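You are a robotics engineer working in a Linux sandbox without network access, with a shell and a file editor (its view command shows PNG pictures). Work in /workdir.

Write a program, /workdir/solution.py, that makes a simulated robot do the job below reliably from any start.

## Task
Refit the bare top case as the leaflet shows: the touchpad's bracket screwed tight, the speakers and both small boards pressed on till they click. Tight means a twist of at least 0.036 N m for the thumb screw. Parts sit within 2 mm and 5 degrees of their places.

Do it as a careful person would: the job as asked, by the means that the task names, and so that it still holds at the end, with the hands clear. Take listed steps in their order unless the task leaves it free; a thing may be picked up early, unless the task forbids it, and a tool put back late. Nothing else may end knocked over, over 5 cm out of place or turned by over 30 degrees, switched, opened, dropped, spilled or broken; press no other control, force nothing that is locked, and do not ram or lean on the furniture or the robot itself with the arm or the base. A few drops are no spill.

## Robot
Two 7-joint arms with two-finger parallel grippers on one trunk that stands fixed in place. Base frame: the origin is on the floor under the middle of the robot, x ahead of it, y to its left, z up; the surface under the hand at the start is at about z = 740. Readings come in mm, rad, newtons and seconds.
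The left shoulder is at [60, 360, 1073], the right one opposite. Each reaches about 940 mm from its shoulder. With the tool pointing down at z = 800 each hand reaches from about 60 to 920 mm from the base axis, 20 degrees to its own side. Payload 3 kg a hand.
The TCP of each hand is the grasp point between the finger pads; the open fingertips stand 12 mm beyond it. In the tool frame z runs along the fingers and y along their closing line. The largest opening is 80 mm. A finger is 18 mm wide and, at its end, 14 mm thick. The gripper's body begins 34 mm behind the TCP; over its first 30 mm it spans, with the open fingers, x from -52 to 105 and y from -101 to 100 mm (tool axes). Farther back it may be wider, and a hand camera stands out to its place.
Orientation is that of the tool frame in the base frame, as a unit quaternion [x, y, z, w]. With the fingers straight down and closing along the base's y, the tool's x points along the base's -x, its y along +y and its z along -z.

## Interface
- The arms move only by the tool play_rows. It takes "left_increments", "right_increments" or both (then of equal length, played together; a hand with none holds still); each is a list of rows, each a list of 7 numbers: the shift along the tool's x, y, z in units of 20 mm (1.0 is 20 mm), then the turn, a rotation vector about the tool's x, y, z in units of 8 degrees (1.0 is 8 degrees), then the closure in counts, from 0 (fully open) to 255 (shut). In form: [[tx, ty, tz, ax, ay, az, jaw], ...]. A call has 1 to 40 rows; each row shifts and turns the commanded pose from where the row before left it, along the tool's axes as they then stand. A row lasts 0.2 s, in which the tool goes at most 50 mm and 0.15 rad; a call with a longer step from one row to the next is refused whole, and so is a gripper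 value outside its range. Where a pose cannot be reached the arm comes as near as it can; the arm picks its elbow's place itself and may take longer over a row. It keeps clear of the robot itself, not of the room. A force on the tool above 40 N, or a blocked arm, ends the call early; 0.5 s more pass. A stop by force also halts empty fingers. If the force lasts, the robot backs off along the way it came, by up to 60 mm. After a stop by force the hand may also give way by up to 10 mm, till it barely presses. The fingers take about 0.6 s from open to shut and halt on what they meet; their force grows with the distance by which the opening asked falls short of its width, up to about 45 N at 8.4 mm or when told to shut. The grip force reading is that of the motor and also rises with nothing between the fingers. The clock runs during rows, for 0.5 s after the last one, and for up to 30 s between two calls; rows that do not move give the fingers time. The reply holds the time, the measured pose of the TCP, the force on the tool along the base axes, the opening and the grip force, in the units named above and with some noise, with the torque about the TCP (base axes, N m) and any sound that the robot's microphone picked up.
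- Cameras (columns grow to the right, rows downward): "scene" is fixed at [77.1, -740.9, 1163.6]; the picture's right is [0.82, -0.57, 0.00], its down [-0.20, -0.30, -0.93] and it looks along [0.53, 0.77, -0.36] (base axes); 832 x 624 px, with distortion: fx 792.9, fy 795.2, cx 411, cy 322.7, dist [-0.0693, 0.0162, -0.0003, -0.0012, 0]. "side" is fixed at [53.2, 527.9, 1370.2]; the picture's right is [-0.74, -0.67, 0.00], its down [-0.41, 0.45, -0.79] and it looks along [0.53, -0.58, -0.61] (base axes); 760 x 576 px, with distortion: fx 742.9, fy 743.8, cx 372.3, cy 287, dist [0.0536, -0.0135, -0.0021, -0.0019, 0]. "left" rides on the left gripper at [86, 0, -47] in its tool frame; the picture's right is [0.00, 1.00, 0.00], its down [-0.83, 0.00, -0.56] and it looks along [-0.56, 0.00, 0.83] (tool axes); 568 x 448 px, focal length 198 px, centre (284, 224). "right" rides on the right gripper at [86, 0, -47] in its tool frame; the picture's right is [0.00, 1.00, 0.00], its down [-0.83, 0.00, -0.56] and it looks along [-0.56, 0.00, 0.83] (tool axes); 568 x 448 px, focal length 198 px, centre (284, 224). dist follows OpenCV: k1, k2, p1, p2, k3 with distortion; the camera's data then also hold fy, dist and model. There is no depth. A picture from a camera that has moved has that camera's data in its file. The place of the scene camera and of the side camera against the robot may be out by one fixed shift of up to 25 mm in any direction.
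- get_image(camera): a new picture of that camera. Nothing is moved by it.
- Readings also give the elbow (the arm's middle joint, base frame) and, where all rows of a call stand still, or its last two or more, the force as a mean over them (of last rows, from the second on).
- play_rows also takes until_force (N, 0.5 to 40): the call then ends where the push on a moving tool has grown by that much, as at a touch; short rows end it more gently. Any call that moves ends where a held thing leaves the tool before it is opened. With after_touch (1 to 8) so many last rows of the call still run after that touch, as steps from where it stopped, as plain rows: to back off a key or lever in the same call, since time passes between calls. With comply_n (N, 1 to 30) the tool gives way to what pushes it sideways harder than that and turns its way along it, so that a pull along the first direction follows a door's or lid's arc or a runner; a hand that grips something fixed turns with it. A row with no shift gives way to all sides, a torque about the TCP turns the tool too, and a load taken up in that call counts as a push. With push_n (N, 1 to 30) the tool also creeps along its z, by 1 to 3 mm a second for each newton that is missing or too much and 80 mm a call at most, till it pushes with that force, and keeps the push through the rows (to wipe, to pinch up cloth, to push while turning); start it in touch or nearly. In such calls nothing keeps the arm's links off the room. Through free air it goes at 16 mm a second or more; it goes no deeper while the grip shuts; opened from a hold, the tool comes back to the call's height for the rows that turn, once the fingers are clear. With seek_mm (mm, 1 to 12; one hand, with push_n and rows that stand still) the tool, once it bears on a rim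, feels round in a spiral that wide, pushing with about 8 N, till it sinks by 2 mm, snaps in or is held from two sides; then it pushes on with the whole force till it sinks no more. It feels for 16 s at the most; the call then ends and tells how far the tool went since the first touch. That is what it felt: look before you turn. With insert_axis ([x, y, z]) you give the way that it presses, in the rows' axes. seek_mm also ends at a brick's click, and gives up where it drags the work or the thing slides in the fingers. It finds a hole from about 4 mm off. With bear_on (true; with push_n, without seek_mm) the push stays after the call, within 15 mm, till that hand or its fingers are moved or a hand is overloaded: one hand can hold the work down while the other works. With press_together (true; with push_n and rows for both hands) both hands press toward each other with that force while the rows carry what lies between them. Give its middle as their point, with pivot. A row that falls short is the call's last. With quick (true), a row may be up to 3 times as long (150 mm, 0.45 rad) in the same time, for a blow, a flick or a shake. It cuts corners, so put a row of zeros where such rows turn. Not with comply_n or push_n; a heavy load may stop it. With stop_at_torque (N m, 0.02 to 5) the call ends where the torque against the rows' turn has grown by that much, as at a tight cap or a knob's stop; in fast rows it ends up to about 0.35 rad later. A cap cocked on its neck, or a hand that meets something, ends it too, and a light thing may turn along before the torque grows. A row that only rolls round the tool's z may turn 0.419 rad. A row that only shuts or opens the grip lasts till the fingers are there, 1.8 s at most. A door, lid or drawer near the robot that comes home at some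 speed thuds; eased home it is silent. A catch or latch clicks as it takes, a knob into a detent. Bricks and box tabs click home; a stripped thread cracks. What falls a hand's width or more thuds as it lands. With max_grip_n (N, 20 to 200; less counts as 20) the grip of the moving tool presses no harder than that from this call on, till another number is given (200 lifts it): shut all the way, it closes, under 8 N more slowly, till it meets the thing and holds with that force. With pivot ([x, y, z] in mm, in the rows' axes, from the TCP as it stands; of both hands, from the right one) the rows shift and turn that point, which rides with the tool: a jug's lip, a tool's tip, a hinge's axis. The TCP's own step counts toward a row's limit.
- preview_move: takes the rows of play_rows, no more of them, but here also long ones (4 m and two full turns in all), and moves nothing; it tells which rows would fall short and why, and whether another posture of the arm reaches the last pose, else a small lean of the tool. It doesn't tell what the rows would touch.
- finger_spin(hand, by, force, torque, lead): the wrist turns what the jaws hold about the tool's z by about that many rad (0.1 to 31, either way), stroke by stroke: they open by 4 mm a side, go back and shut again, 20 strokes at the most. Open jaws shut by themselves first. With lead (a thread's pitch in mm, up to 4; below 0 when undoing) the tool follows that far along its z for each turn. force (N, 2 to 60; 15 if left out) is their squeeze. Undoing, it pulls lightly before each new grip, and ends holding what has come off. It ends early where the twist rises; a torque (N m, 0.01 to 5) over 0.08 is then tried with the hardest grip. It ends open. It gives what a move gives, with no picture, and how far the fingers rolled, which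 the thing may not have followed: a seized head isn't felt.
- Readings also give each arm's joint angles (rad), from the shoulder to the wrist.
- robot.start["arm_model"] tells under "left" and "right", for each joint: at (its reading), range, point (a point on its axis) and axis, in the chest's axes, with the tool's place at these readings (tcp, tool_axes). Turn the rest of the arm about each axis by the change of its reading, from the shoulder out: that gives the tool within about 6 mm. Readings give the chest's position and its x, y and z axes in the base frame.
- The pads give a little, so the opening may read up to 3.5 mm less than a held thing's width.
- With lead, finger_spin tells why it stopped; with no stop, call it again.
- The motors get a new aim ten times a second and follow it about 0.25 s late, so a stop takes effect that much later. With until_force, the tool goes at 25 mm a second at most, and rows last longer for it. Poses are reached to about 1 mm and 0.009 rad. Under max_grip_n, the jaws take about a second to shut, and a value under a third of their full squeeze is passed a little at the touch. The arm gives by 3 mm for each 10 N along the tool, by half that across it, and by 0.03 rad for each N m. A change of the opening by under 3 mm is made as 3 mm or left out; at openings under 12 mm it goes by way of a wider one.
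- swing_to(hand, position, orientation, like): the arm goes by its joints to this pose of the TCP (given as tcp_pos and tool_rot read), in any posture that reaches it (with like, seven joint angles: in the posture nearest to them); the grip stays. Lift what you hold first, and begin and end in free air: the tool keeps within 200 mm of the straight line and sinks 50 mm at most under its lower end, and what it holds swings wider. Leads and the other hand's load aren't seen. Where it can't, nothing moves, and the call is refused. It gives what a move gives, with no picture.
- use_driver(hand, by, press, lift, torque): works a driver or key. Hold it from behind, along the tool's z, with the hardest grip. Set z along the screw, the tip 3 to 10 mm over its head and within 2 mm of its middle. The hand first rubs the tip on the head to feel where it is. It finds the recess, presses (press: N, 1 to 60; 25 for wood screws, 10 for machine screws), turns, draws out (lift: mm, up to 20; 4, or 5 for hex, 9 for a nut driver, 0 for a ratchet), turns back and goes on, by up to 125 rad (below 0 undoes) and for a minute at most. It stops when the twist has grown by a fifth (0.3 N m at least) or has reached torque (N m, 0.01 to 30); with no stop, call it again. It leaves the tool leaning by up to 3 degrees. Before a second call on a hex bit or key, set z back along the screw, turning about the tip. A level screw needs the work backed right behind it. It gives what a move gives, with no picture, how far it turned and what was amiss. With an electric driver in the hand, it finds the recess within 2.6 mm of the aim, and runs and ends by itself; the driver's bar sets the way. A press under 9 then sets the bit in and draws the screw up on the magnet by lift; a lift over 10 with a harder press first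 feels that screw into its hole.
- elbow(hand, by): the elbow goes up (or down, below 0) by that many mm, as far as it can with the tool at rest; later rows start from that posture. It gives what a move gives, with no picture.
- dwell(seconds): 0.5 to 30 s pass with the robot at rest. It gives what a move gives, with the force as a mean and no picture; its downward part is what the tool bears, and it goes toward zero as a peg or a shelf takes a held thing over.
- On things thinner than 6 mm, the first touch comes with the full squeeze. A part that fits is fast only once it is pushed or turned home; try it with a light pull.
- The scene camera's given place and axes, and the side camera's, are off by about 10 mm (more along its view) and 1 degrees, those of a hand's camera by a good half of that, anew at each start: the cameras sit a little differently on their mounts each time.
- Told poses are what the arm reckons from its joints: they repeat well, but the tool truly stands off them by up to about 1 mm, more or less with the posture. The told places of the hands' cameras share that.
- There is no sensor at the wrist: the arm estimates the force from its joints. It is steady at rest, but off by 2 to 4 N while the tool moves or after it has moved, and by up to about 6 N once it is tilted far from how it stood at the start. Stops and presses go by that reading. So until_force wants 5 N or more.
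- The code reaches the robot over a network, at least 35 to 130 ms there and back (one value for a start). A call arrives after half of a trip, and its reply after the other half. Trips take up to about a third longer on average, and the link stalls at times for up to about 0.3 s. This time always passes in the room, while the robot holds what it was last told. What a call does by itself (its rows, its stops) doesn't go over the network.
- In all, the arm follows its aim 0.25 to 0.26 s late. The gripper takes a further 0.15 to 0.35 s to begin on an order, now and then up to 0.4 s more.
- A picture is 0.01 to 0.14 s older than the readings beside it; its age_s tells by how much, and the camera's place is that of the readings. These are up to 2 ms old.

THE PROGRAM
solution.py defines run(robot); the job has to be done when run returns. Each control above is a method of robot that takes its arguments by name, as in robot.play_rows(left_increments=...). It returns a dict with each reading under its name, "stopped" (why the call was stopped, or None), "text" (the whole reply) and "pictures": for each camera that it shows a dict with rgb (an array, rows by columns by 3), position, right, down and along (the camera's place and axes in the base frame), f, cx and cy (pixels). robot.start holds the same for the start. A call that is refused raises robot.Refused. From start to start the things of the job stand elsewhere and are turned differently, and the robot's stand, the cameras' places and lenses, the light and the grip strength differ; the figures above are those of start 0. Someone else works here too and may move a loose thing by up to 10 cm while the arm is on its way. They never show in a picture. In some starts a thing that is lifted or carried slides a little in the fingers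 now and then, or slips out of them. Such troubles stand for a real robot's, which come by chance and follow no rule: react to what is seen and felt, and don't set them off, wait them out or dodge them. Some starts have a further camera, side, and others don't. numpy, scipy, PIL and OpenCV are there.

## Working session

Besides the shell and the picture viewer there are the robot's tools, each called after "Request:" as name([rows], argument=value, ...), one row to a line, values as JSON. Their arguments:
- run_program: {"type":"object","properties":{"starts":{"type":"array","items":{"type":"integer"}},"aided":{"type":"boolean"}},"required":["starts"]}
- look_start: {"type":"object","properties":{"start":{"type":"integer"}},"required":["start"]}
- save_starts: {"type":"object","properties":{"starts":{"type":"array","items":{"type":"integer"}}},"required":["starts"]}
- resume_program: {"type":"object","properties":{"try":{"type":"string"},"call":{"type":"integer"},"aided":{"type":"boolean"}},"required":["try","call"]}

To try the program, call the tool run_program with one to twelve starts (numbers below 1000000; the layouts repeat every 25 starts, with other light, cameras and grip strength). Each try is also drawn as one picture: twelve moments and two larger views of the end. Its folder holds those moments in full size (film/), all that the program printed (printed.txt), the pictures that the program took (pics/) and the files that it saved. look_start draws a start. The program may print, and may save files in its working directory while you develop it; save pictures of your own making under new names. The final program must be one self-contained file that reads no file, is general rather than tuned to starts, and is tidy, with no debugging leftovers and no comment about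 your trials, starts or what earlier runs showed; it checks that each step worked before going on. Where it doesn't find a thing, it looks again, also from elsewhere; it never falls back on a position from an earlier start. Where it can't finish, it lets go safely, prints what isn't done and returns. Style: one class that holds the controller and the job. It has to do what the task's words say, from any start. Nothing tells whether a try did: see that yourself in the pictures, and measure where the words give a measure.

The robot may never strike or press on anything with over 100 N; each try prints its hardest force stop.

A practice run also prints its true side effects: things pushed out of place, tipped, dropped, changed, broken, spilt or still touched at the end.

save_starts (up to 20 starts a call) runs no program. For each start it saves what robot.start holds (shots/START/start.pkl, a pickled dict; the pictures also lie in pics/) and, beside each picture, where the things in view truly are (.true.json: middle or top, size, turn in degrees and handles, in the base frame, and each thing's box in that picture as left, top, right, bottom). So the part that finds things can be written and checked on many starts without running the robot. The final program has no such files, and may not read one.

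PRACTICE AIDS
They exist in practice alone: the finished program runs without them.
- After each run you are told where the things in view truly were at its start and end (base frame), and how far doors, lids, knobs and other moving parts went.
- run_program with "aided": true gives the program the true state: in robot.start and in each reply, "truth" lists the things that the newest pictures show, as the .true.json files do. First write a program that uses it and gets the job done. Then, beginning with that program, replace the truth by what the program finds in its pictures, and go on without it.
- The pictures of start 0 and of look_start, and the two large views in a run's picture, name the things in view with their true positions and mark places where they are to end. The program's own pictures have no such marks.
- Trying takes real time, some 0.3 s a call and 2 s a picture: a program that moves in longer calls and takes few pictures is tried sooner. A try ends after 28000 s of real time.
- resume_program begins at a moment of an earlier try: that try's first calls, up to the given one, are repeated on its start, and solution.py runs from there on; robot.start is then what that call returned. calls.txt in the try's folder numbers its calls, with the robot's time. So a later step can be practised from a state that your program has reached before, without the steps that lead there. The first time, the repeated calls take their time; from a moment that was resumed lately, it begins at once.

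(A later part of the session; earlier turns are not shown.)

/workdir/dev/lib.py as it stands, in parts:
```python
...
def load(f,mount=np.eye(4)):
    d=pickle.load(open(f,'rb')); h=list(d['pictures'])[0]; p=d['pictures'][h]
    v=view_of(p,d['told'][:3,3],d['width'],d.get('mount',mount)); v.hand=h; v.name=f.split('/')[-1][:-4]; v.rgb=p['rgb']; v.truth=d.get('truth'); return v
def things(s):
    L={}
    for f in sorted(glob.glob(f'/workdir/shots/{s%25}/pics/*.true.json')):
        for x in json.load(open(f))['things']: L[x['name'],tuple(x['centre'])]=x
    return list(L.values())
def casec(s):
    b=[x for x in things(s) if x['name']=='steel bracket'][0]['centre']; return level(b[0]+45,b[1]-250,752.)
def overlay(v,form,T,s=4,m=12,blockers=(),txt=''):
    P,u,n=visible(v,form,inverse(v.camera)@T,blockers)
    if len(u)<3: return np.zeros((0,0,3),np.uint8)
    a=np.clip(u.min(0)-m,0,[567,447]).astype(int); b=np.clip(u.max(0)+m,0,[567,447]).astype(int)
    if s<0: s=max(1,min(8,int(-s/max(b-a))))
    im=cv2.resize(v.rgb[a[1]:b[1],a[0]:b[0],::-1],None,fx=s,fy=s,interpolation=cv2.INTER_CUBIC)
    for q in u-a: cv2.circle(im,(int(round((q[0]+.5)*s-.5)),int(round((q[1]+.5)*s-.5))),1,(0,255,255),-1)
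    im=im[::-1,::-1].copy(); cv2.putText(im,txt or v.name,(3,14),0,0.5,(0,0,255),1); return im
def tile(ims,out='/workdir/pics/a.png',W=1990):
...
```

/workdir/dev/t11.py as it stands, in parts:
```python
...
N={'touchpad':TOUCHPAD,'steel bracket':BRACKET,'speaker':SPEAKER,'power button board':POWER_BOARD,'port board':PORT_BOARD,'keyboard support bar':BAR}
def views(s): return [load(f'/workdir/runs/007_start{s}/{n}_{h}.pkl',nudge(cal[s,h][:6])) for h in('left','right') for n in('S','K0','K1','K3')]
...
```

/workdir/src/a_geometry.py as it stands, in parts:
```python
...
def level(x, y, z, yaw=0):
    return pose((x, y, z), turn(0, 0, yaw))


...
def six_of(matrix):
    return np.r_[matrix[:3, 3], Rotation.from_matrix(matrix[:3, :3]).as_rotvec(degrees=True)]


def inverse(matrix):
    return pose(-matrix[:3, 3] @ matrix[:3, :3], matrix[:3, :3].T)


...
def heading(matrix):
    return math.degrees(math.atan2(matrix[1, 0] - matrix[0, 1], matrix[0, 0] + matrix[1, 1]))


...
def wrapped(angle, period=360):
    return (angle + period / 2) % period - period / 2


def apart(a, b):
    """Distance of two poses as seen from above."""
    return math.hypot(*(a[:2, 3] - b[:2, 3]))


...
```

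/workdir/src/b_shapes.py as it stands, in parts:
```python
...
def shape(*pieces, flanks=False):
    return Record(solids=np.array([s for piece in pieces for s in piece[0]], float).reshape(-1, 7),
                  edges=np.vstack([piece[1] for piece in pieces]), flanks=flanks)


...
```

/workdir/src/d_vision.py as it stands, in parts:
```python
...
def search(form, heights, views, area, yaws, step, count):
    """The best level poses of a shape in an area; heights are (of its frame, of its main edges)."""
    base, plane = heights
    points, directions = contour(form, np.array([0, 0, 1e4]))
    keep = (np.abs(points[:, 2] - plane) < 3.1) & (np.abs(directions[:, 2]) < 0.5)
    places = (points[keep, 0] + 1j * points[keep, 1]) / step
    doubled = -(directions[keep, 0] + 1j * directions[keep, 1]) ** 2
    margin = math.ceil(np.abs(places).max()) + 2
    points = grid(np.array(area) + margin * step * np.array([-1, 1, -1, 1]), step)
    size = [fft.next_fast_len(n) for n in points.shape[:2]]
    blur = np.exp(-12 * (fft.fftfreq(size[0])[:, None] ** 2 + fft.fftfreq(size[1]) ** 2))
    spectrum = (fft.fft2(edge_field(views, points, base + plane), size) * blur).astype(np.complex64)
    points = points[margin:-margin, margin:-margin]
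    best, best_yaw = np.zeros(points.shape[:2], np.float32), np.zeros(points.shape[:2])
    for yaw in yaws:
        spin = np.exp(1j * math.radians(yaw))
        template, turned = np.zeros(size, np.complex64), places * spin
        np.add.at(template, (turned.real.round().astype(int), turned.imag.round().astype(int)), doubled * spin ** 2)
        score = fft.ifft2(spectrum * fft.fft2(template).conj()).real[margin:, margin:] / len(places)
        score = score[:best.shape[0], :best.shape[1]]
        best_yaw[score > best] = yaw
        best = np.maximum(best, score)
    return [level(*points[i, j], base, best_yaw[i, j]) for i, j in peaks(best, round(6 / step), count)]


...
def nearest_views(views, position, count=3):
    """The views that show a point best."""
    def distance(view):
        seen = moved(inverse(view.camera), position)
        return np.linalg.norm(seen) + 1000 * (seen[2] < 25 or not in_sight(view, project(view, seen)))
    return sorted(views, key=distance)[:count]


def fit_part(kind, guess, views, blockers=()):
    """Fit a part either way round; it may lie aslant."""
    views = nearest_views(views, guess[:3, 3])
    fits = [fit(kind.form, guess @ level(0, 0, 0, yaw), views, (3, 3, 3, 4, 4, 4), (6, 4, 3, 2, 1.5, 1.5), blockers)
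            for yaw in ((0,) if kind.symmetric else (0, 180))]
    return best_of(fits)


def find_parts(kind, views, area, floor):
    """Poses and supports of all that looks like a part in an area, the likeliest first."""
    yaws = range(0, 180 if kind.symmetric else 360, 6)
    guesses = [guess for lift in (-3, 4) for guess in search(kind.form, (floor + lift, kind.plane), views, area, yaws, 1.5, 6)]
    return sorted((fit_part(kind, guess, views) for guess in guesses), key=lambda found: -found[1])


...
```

```bash
cd /workdir/dev && cat e4.py | head -80 && python -c "
from lib import *
from t11 import *
vs=[load(f'/workdir/runs/007_start1/{n}_{h}.pkl') for h in('left','right') for n in('S','K0','K1','K2','K3','K4')]
ims=[]
for v in vs:
    im=v.rgb[::-1,::-1,::-1].copy(); cv2.putText(im,v.name,(3,14),0,0.5,(0,0,255),1); ims.append(cv2.resize(im,None,fx=.87,fy=.87))
tile(ims)
"
```

```text
import math, pickle, time
import numpy as np, cv2
from scipy.spatial.transform import Rotation
SIDE={'left':1,'right':-1}
CAM=np.array([86.,0,-47])
def turn(*v): return Rotation.from_rotvec(np.radians(v)).as_matrix()
def frame(p,R=np.eye(3)):
    T=np.eye(4); T[:3,:3]=R; T[:3,3]=p; return T
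DOWN=np.diag([-1.,1,-1])
def tool(yaw,lean=0): return turn(0,0,yaw)@turn(0,lean,0)@DOWN
def split(h,T):
    q=Rotation.from_matrix(T[:3,:3]@DOWN).as_quat()
    yaw=math.degrees(2*math.atan2(q[2],q[3]))
    mid=math.degrees(math.atan2(T[1,3]-360*SIDE[h],T[0,3]-60))-45*SIDE[h]
    yaw=mid+(yaw-mid+180)%360-180
    return yaw,Rotation.from_matrix(turn(0,0,-yaw)@T[:3,:3]@DOWN).as_rotvec(degrees=True),yaw-mid
def stretch(h,T):
    d=T[:3,3]-207*T[:3,2]-[60,360*SIDE[h],1073]; a=d@T[:3,2]
    return math.hypot(a,np.linalg.norm(d-a*T[:3,2])-88)
class B:
    def __init__(s,robot):
        s.r=robot; s.last=robot.start; s.cmd={h:s.told(h) for h in SIDE}; s.jaw={h:0 for h in SIDE}; s.log=[]
    def told(s,h): return frame(s.last[h+'_tcp_pos'],Rotation.from_quat(s.last[h+'_tool_rot']).as_matrix())
    def need(s,h,A,B):
        ya,ta,_=split(h,A); yb,tb,_=split(h,B)
        return max(np.linalg.norm(B[:3,3]-A[:3,3])/45,math.hypot(yb-ya,np.linalg.norm(tb-ta))/7.8)
    def path(s,h,A,B,us):
        ya,ta,_=split(h,A); yb,tb,_=split(h,B)
        return [frame(A[:3,3]+u*(B[:3,3]-A[:3,3]),turn(0,0,ya+u*(yb-ya))@turn(*(ta+u*(tb-ta)))@DOWN) for u in us]
    def go(s,**goal):
        n=max(1,math.ceil(max(s.need(h,s.cmd[h],T) for h,T in goal.items())+0.3))
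        us=[*(np.arange(1,n+1)/(n+0.3)),1]; rows={}
        for h,T in goal.items():
            A=s.cmd[h]; rows[h]=[]
            for Q in s.path(h,A,T,us):
                D=np.linalg.inv(A)@Q; A=Q
                rows[h].append([*map(float,D[:3,3]/20),*map(float,Rotation.from_matrix(D[:3,:3]).as_rotvec(degrees=True)/8),s.jaw[h]])
            s.cmd[h]=T
        for i in range(0,len(us),40):
            s.last=s.r.play_rows(**{h+'_increments':r[i:i+40] for h,r in rows.items()})
        for h,T in goal.items():
            M=s.told(h); e=M[:3,3]-T[:3,3]; er=Rotation.from_matrix(M[:3,:3]@T[:3,:3].T).as_rotvec(degrees=True)
            print(h,np.round(T[:3,3]),'rel yaw',round(split(h,T)[2]),'stretch',round(stretch(h,T)),'err',np.round(e,1),np.round(er,1),s.last[h+'_joint angles'],s.last['t'],s.last['stopped'])
            if s.last['stopped'] or np.linalg.norm(e)>3: s.cmd[h]=M
    def pic(s,h,name):
        r=s.r.get_image(camera=h); p=r['pictures'][h]
        pickle.dump({'pictures':{h:p},'told':s.told(h),'joints':s.last[h+'_joint angles'],'width':s.last[h+'_grip_width'],'truth':r.get('truth')},open(name+'.pkl','wb'))
def run(robot):
    b=B(robot); tr=robot.start['truth']
    board=[t for t in tr if t['name']=='steel bracket'][0]['centre']; C=np.array([board[0]+45,board[1]-250,752.])
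    def cam(p,yaw,lean):
        R=tool(yaw,lean); return frame(C+p-R@CAM,R)
    park={h:frame([400,430*SIDE[h],980],tool(-20*SIDE[h])) for h in SIDE}
    b.go(left=cam([-110,290,220],0,15),right=cam([-110,-290,220],0,15)); b.pic('left','S_left'); b.pic('right','S_right')
    for h,o in(('right','left'),('left','right')):
        sd=SIDE[h]
        b.go(**{h:cam([-130,20*sd,200],0,15),o:park[o]}); b.pic(h,f'K0_{h}')
        for i,yaw in enumerate((0,-60*sd,-120*sd)):
            b.go(**{h:frame(C+[-50,0,75],tool(yaw,0))}); b.pic(h,f'K{i+1}_{h}')
        b.go(**{h:frame(C+[-50,50*sd,50],tool(-90*sd,-15))}); b.pic(h,f'K4_{h}')
        k=0
        for t in tr:
            if t['name'] not in('thumb screw','touchpad'): continue
            k+=1; p=np.array(t['centre'])
            if (p[1]>C[1]+30)!=(h=='left') and t['name']!='touchpad': continue
            if t['name']=='touchpad' and h!='left': continue
            yaw=math.degrees(math.atan2(p[1]-360*sd,p[0]-60))
            far=p[0]>C[0]+40 or math.hypot(p[1]-360*sd,p[0]-60)>690
            z=60 if t['name']=='touchpad' else 40
            R=tool(yaw+(-70*sd if far else 0),0)
            for j,(d,R) in enumerate(((60 if not far else 40,R),(0,R))):
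                T=frame(p+[0,0,z]-d*R[:,0],R)
                while stretch(h,T)>708: T[:2,3]-=5*np.array([math.cos(math.radians(yaw)),math.sin(math.radians(yaw))])
                if j==0 and np.linalg.norm(T[:3,3]-b.cmd[h][:3,3])>150: U=T.copy(); U[2,3]+=40; b.go(**{h:U})
                b.go(**{h:T}); b.pic(h,f'O{k}_{j}')
        U=b.cmd[h].copy(); U[2,3]+=60; b.go(**{h:U})
```

View /workdir/pics/a.png

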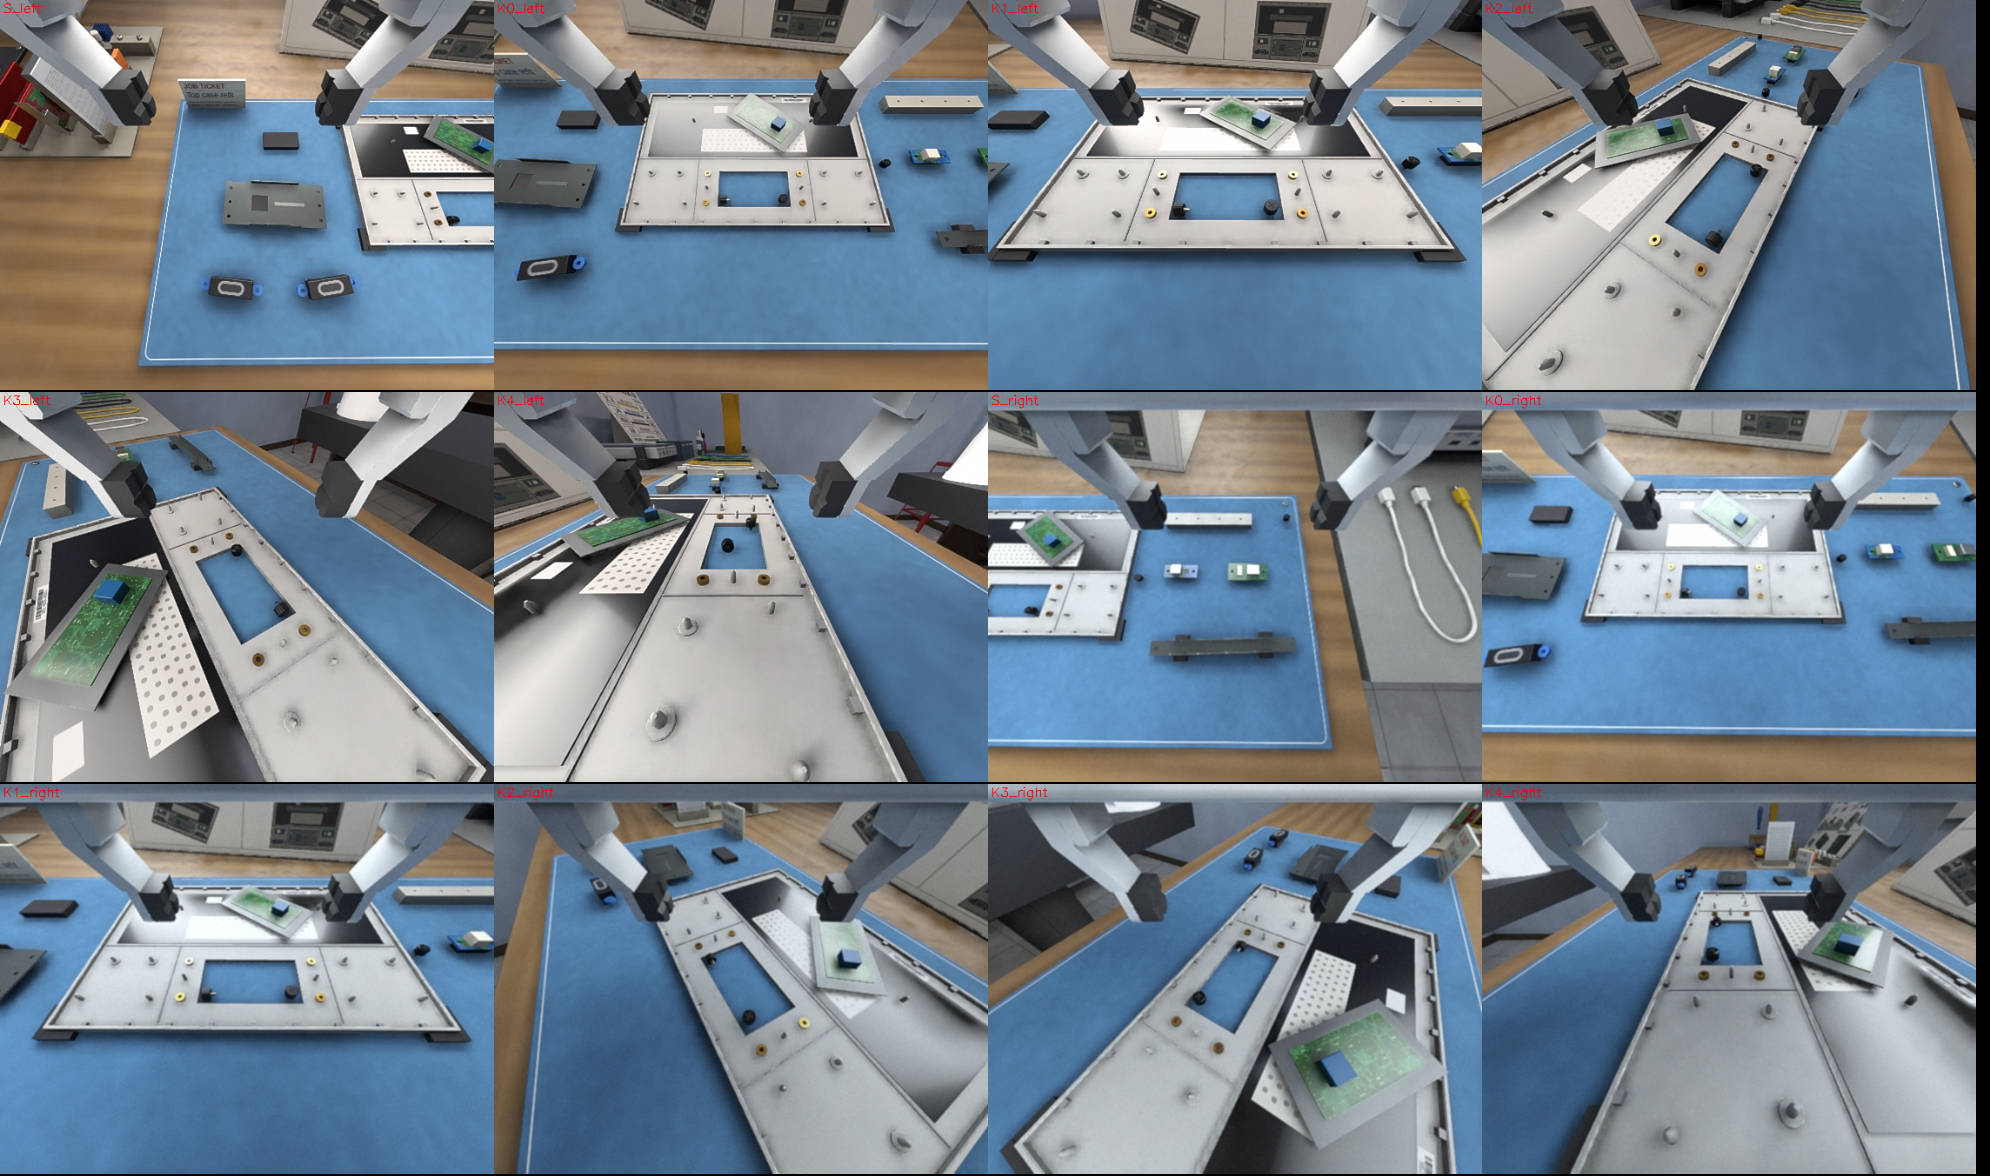

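```bash
cd /workdir/dev && cat > t12.py <<'E'
from t11 import *
ims=[]
for s in (1,4,8,10):
    vs=views(s); C=casec(s); area=(C[0,3]-250,C[0,3]+200,C[1,3]-440,C[1,3]+440)
    for n in ('keyboard support bar','power button board','touchpad'):
        k=N[n]; t=[t for t in things(s) if t['name']==n][0]
        G=level(*t['centre'][:2],t['foot_top_z'][0],t['yaw']+90)
        T,sup=fit_part(k,G,vs); print(s,n,t['tilt'],round(sup,2),six_of(inverse(G)@T))
        for lift in (-3,4,10):
            gs=search(k.form,(752+lift,k.plane),vs,area,range(0,180 if k.symmetric else 360,3),1.5,30)
            print('   ',lift,[(i,round(apart(g,G),1),round(wrapped(heading(g)-heading(G),180)),round(fit_part(k,g,vs)[1],2)) for i,g in enumerate(gs) if apart(g,G)<15])
        ims+=[overlay(v,k.form,T,-400) for v in nearest_views(vs,T[:3,3])[:2]]
tile(ims)
E
python t12.py
```

```text
1 keyboard support bar 0 0.75 [ 0.13 -0.01  0.03 -0.2  -1.83 -0.04]
    -3 [(5, 3.0, 1, np.float64(0.48))]
    4 [(0, 0.5, 1, np.float64(0.75))]
    10 [(0, 1.6, 1, np.float64(0.51)), (4, 13.5, 1, np.float64(0.49))]
1 power button board 0 0.73 [ 0.33  0.1   0.1  -0.61 -0.43  0.05]
    -3 [(7, 4.2, 0, np.float64(0.5))]
    4 [(2, 0.0, 0, np.float64(0.73))]
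    10 [(3, 3.4, 0, np.float64(0.54)), (18, 8.1, 0, np.float64(0.59))]
1 touchpad 0 0.75 [ 0.02 -0.04 -0.92 -0.07 -0.33  0.44]
    -3 [(11, 1.6, 0, np.float64(0.74))]
    4 [(15, 3.2, 3, np.float64(0.74))]
    10 [(22, 10.8, 0, np.float64(0.44))]
4 keyboard support bar 0 0.86 [ 0.07  0.21 -0.34 -0.42 -3.17  0.01]
    -3 [(9, 3.0, 1, np.float64(0.86))]
    4 [(1, 0.5, 1, np.float64(0.86)), (6, 10.5, 1, np.float64(0.67))]
    10 [(0, 1.8, 1, np.float64(0.68))]
4 power button board 0 0.76 [-0.18  0.13 -0.47  0.16  0.26  0.22]
    -3 []
    4 [(17, 0.0, 0, np.float64(0.76))]
    10 []
4 touchpad 7 0.84 [ 0.61 -2.5   3.28 -6.6  -0.24 -0.59]
    -3 [(0, 2.8, 3, np.float64(0.84))]
    4 [(0, 3.2, 3, np.float64(0.84))]
    10 [(0, 7.3, 3, np.float64(0.51))]
8 keyboard support bar 0 0.72 [ 0.12 -1.   -0.51 -0.28 -2.47 -0.2 ]
    -3 [(8, 3.0, 1, np.float64(0.7))]
    4 [(6, 1.6, 1, np.float64(0.72))]
    10 [(0, 1.6, 1, np.float64(0.65))]
8 power button board 0 0.72 [ 0.95 -0.66 -1.08 -0.01  0.55 -0.06]
    -3 [(12, 3.4, 0, np.float64(0.48))]
    4 [(3, 1.5, 0, np.float64(0.72))]
    10 [(5, 4.2, 0, np.float64(0.56)), (25, 12.4, -3, np.float64(0.43)), (27, 6.7, 3, np.float64(0.51))]
8 touchpad 5 0.64 [-2.2   0.63  1.16  1.36  2.5   0.14]
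    -3 [(0, 2.5, 2, np.float64(0.64)), (1, 9.4, 2, np.float64(0.61))]
    4 [(1, 4.7, 8, np.float64(0.46))]
    10 [(17, 11.5, 5, np.float64(0.43))]
10 keyboard support bar 0 0.87 [ 0.35  0.89  0.54 -0.34 -3.19  0.09]
    -3 [(8, 1.6, 1, np.float64(0.87))]
    4 [(2, 1.6, 1, np.float64(0.87))]
    10 [(0, 1.6, 1, np.float64(0.72))]
10 power button board 0 0.79 [-0.25  0.6   0.43 -0.25 -0.05  0.02]
    -3 [(3, 4.2, 0, np.float64(0.52)), (29, 6.7, 0, np.float64(0.46))]
    4 [(1, 1.5, 0, np.float64(0.78))]
    10 [(2, 3.4, 0, np.float64(0.57)), (13, 8.1, 3, np.float64(0.58))]
10 touchpad 4 0.81 [-0.12 -0.14  0.99 -0.69  3.52  0.72]
    -3 [(21, 5.7, 1, np.float64(0.45))]
    4 [(0, 1.8, 1, np.float64(0.81)), (13, 11.0, 1, np.float64(0.59))]
    10 [(10, 6.0, 1, np.float64(0.44))]
```

View /workdir/pics/a.png

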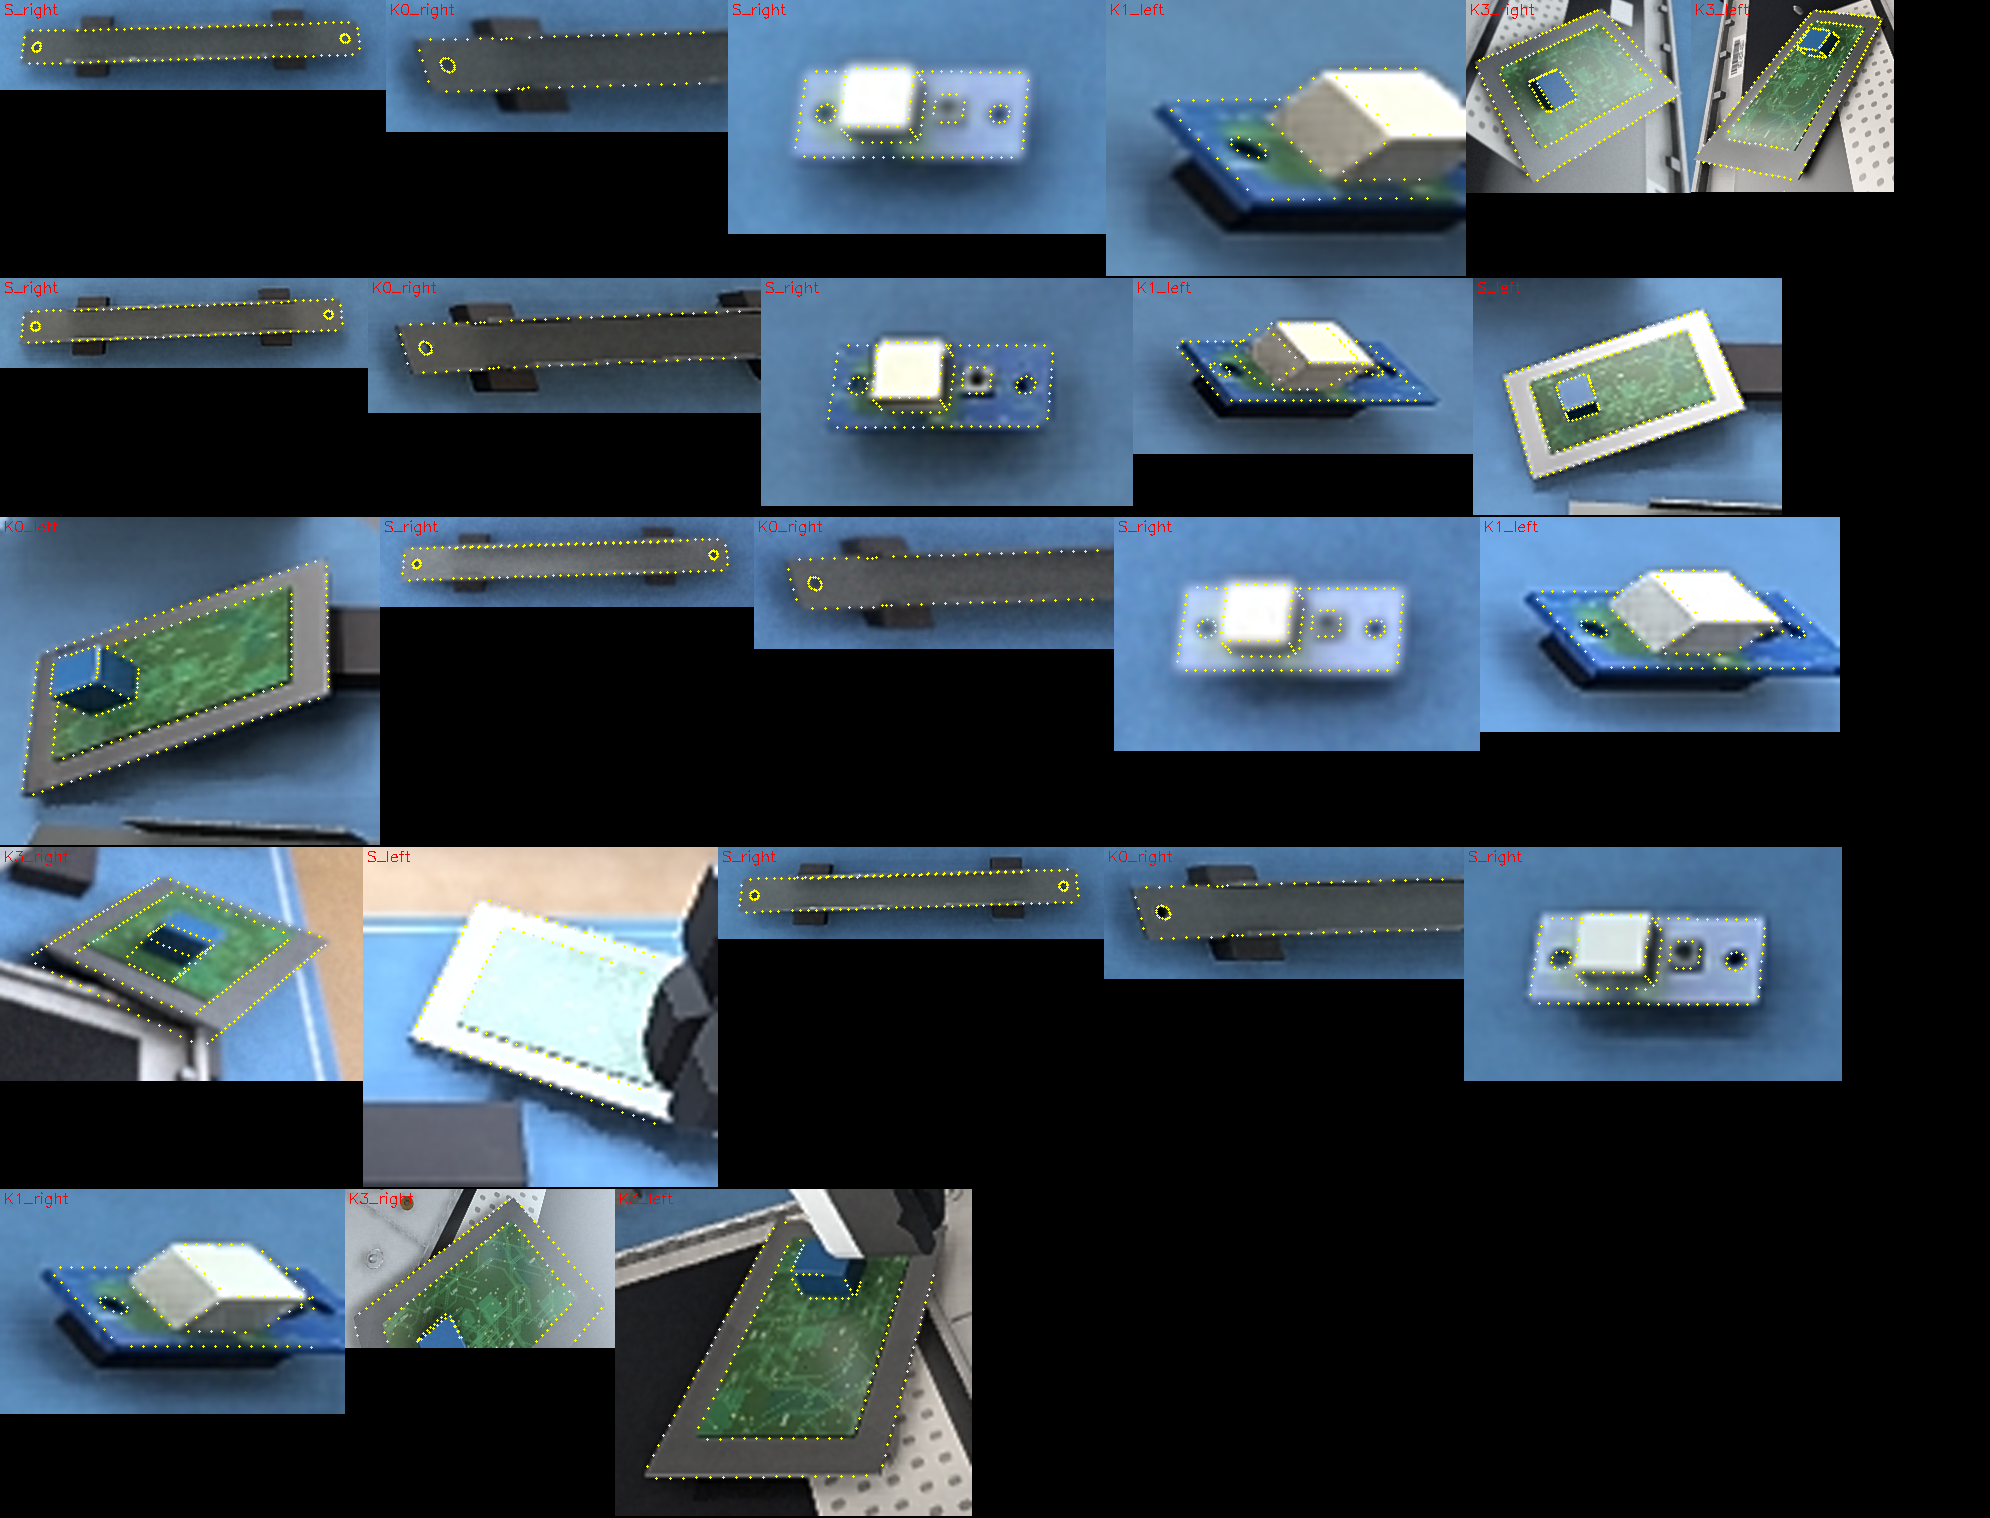

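```bash
cd /workdir && python - <<'E'
import re
s=open('src/d_vision.py').read()
old=s[s.index("    for yaw in yaws:\n        spin"):s.index("    return [level(*points[i, j], base")]
new='''    groups = [group for group in (doubled.real > 0, doubled.real <= 0) if group.any()]
    for yaw in yaws:
        spin, score = np.exp(1j * math.radians(yaw)), 1
        for group in groups:
            template, turned = np.zeros(size, np.complex64), places[group] * spin
            np.add.at(template, (turned.real.round().astype(int), turned.imag.round().astype(int)), doubled[group] * spin ** 2)
            match = fft.ifft2(spectrum * fft.fft2(template).conj()).real[margin:, margin:] / group.sum()
            score = score * np.maximum(match[:best.shape[0], :best.shape[1]], 0) ** (0.25 + group.mean() / 2)
        best_yaw[score > best] = yaw
        best = np.maximum(best, score)
'''
s=s.replace(old,new)
s=s.replace('''    yaws = range(0, 180 if kind.symmetric else 360, 6)
    guesses = [guess for lift in (-3, 4) for guess in search(kind.form, (floor + lift, kind.plane), views, area, yaws, 1.5, 6)]
''','''    yaws = np.arange(0, 180 if kind.symmetric else 360, 230 / kind.form.edges[:, 1].max())
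    guesses = [guess for lift in (-3, 0.5, 4, 8)
               for guess in search(kind.form, (floor + lift, kind.plane), views, area, yaws, 1.5, 8)]
''')
open('src/d_vision.py','w').write(s)
E
cd dev && (python t11.py 1 4 8 10 & python t11.py 11 15 18 21; wait)
```

```text
11: touc 0.61 d3.5 y1 /0.38 | stee 0.83 d1.0 y0 /0.35 | spea 0.85 d0.9 y0 spea 0.84 d1.0 y0 /0.53 | powe 0.82 d0.4 y-0 /0.65 | port 0.87 d0.3 y-0 /0.46 | keyb 0.72 d0.1 y-0 /0.58 |  leaf [288. -54. -10.] -2 0.75 23
15: touc 0.84 d0.1 y-0 /0.62 | stee 0.89 d0.3 y0 /0.38 | spea 0.86 d0.3 y0 spea 0.82 d0.3 y-0 /0.50 | powe 0.86 d0.9 y-0 /0.61 | port 0.87 d0.6 y1 /0.61 | keyb 0.80 d0.4 y0 /0.54 |  leaf [283.  66. -10.] 3 0.8 23
18: touc 0.73 d0.2 y-0 /0.55 | stee 0.85 d0.2 y-0 /0.46 | spea 0.87 d0.3 y-0 spea 0.81 d0.1 y-0 /0.45 | powe 0.80 d0.7 y-0 /0.59 | port 0.89 d0.8 y0 /0.64 | keyb 0.75 d0.8 y-0 /0.58 |  leaf [308.  93.  -9.] -10 0.84 23
21: touc 0.81 d0.7 y-0 /0.37 | stee 0.83 d0.6 y0 /0.37 | spea 0.82 d0.3 y0 spea 0.80 d0.5 y0 /0.52 | powe MISS /0.55 | port 0.82 d0.7 y-1 /0.54 | keyb 0.88 d0.7 y0 /0.63 |  leaf [275. 127.  -8.] -3 0.87 23
1: touc 0.74 d0.0 y0 /0.44 | stee 0.81 d0.4 y-0 /0.33 | spea 0.86 d0.3 y0 spea 0.75 d0.1 y-0 /0.41 | powe 0.73 d0.3 y0 /0.56 | port 0.82 d0.7 y1 /0.45 | keyb 0.75 d0.1 y-0 /0.57 |  leaf [321.   1.  -9.] -8 0.82 24
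4: touc 0.84 d2.5 y-1 /0.49 | stee 0.77 d1.0 y-0 /0.43 | spea 0.73 d0.6 y-0 spea 0.88 d1.2 y-0 /0.52 | powe 0.76 d0.2 y0 /0.67 | port 0.80 d0.5 y0 /0.65 | keyb 0.87 d0.1 y0 /0.64 |  leaf [289.  14. -10.] -8 0.78 23
8: touc 0.77 d2.1 y0 /0.59 | stee 0.73 d0.2 y0 /0.40 | spea 0.70 d0.1 y0 spea 0.92 d0.5 y-0 /0.51 | powe 0.72 d1.2 y-0 /0.63 | port 0.82 d1.2 y-0 /0.47 | keyb 0.72 d1.8 y-0 /0.60 |  leaf [280. -79. -10.] -2 0.7 23
10: touc 0.81 d0.2 y1 /0.39 | stee 0.86 d0.5 y-0 /0.35 | spea 0.86 d0.4 y-0 spea 0.84 d0.5 y-0 /0.45 | powe 0.79 d0.7 y0 /0.59 | port 0.85 d1.0 y0 /0.53 | keyb 0.87 d1.0 y0 /0.62 |  leaf [299. 107. -10.] 8 0.83 23
```

```bash
cd /workdir/dev && cat > t12.py <<'E'
from t11 import *
ims=[]
for s in (21,4,11):
    vs=views(s); C=casec(s); area=(C[0,3]-250,C[0,3]+200,C[1,3]-440,C[1,3]+440)
    for n in ('power button board',):
        k=N[n]; t=[t for t in things(s) if t['name']==n][0]
        G=level(*t['centre'][:2],t['foot_top_z'][0],t['yaw']+90)
        T,sup=fit_part(k,G,vs); print(s,n,t['tilt'],round(sup,2),six_of(inverse(G)@T))
        ims+=[overlay(v,k.form,T,-300) for v in nearest_views(vs,T[:3,3])[:3]]
        for lift in (-3,4,8):
            gs=search(k.form,(752+lift,k.plane),vs,area,range(0,180 if k.symmetric else 360,10),1.5,60)
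            print('   ',lift,[(i,round(apart(g,G),1),round(wrapped(heading(g)-heading(G),180)),round(fit_part(k,g,vs)[1],2)) for i,g in enumerate(gs) if apart(g,G)<15])
            print('     ',[tuple((inverse(C)@g)[:2,3].round().astype(int).tolist()) for g in gs[:12]])
        F=[f for f in find_parts(k,vs,area,752) if apart(f[0],G)>8]
        ims+=[overlay(v,k.form,f[0],-300,txt='%.2f'%f[1]) for f in F[:3] for v in nearest_views(vs,f[0][:3,3])[:1]]
tile(ims)
E
python t12.py
```

```text
21 power button board 0 0.81 [0.36 0.66 0.06 0.17 0.1  0.55]
    -3 [(26, 7.5, 0, np.float64(0.62)), (49, 5.4, 0, np.float64(0.4))]
      [(-136, 301), (-4, -310), (-2, -300), (-50, 32), (-136, 310), (-49, -32), (-138, 290), (-193, 366), (-1, -320), (83, -290), (-62, 19), (16, -122)]
    4 [(6, 1.5, 0, np.float64(0.81))]
      [(-136, 301), (77, -208), (77, -290), (-136, 199), (-136, 310), (-7, -299), (-10, -214), (-7, -310), (-136, 290), (-136, 208), (-190, 362), (74, -185)]
    8 [(26, 6.2, -10, np.float64(0.34)), (33, 10.5, 10, np.float64(0.57))]
      [(-136, 300), (-136, 200), (72, -202), (72, -288), (-134, 310), (-8, -308), (-10, -299), (-136, 290), (-188, 361), (-176, 373), (-7, -318), (-184, -356)]
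4 power button board 0 0.76 [-0.18  0.13 -0.47  0.16  0.26  0.22]
    -3 [(10, 6.7, 0, np.float64(0.58)), (50, 4.2, 0, np.float64(0.5))]
      [(-136, 301), (-4, -310), (-136, 290), (-50, 31), (-4, -300), (-50, -32), (-136, 194), (24, 42), (-192, 364), (-102, -340), (-7, -221), (-70, -134)]
    4 [(7, 0.0, 0, np.float64(0.76))]
      [(-134, 300), (-134, 198), (76, -290), (76, -208), (-8, -310), (-136, 290), (-134, 310), (-10, -215), (-8, -299), (-136, 208), (-188, 361), (22, 300)]
    8 [(33, 6.7, 0, np.float64(0.76)), (45, 7.6, -10, np.float64(0.37))]
      [(-134, 300), (-134, 200), (72, -288), (-10, -308), (71, -203), (-134, 290), (36, 304), (-10, -299), (-187, 360), (-196, -434), (-103, -336), (23, 322)]
11 power button board 0 0.82 [ 0.04  0.35 -0.1   0.05 -0.38 -0.35]
    -3 [(6, 4.2, 0, np.float64(0.54)), (30, 6.7, 0, np.float64(0.54))]
      [(-136, 302), (-4, -300), (-4, -310), (-49, 32), (-49, -32), (-136, 292), (-7, -212), (-136, 196), (71, 56), (2, -108), (72, -110), (12, -59)]
    4 [(1, 1.5, 0, np.float64(0.82)), (27, 10.5, 0, np.float64(0.61)), (33, 9.0, 0, np.float64(0.49))]
      [(-136, 301), (-10, -214), (-134, 199), (76, -290), (77, -208), (-8, -300), (-136, 292), (-134, 312), (-8, -310), (-174, 370), (68, -125), (-178, -374)]
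    8 [(6, 2.1, 0, np.float64(0.66)), (13, 8.1, 0, np.float64(0.68))]
      [(-134, 301), (-134, 202), (72, -288), (72, -202), (-133, 310), (-10, -300), (-12, -216), (-10, -308), (-136, 292), (-172, 368), (-176, -372), (-103, -336)]
```

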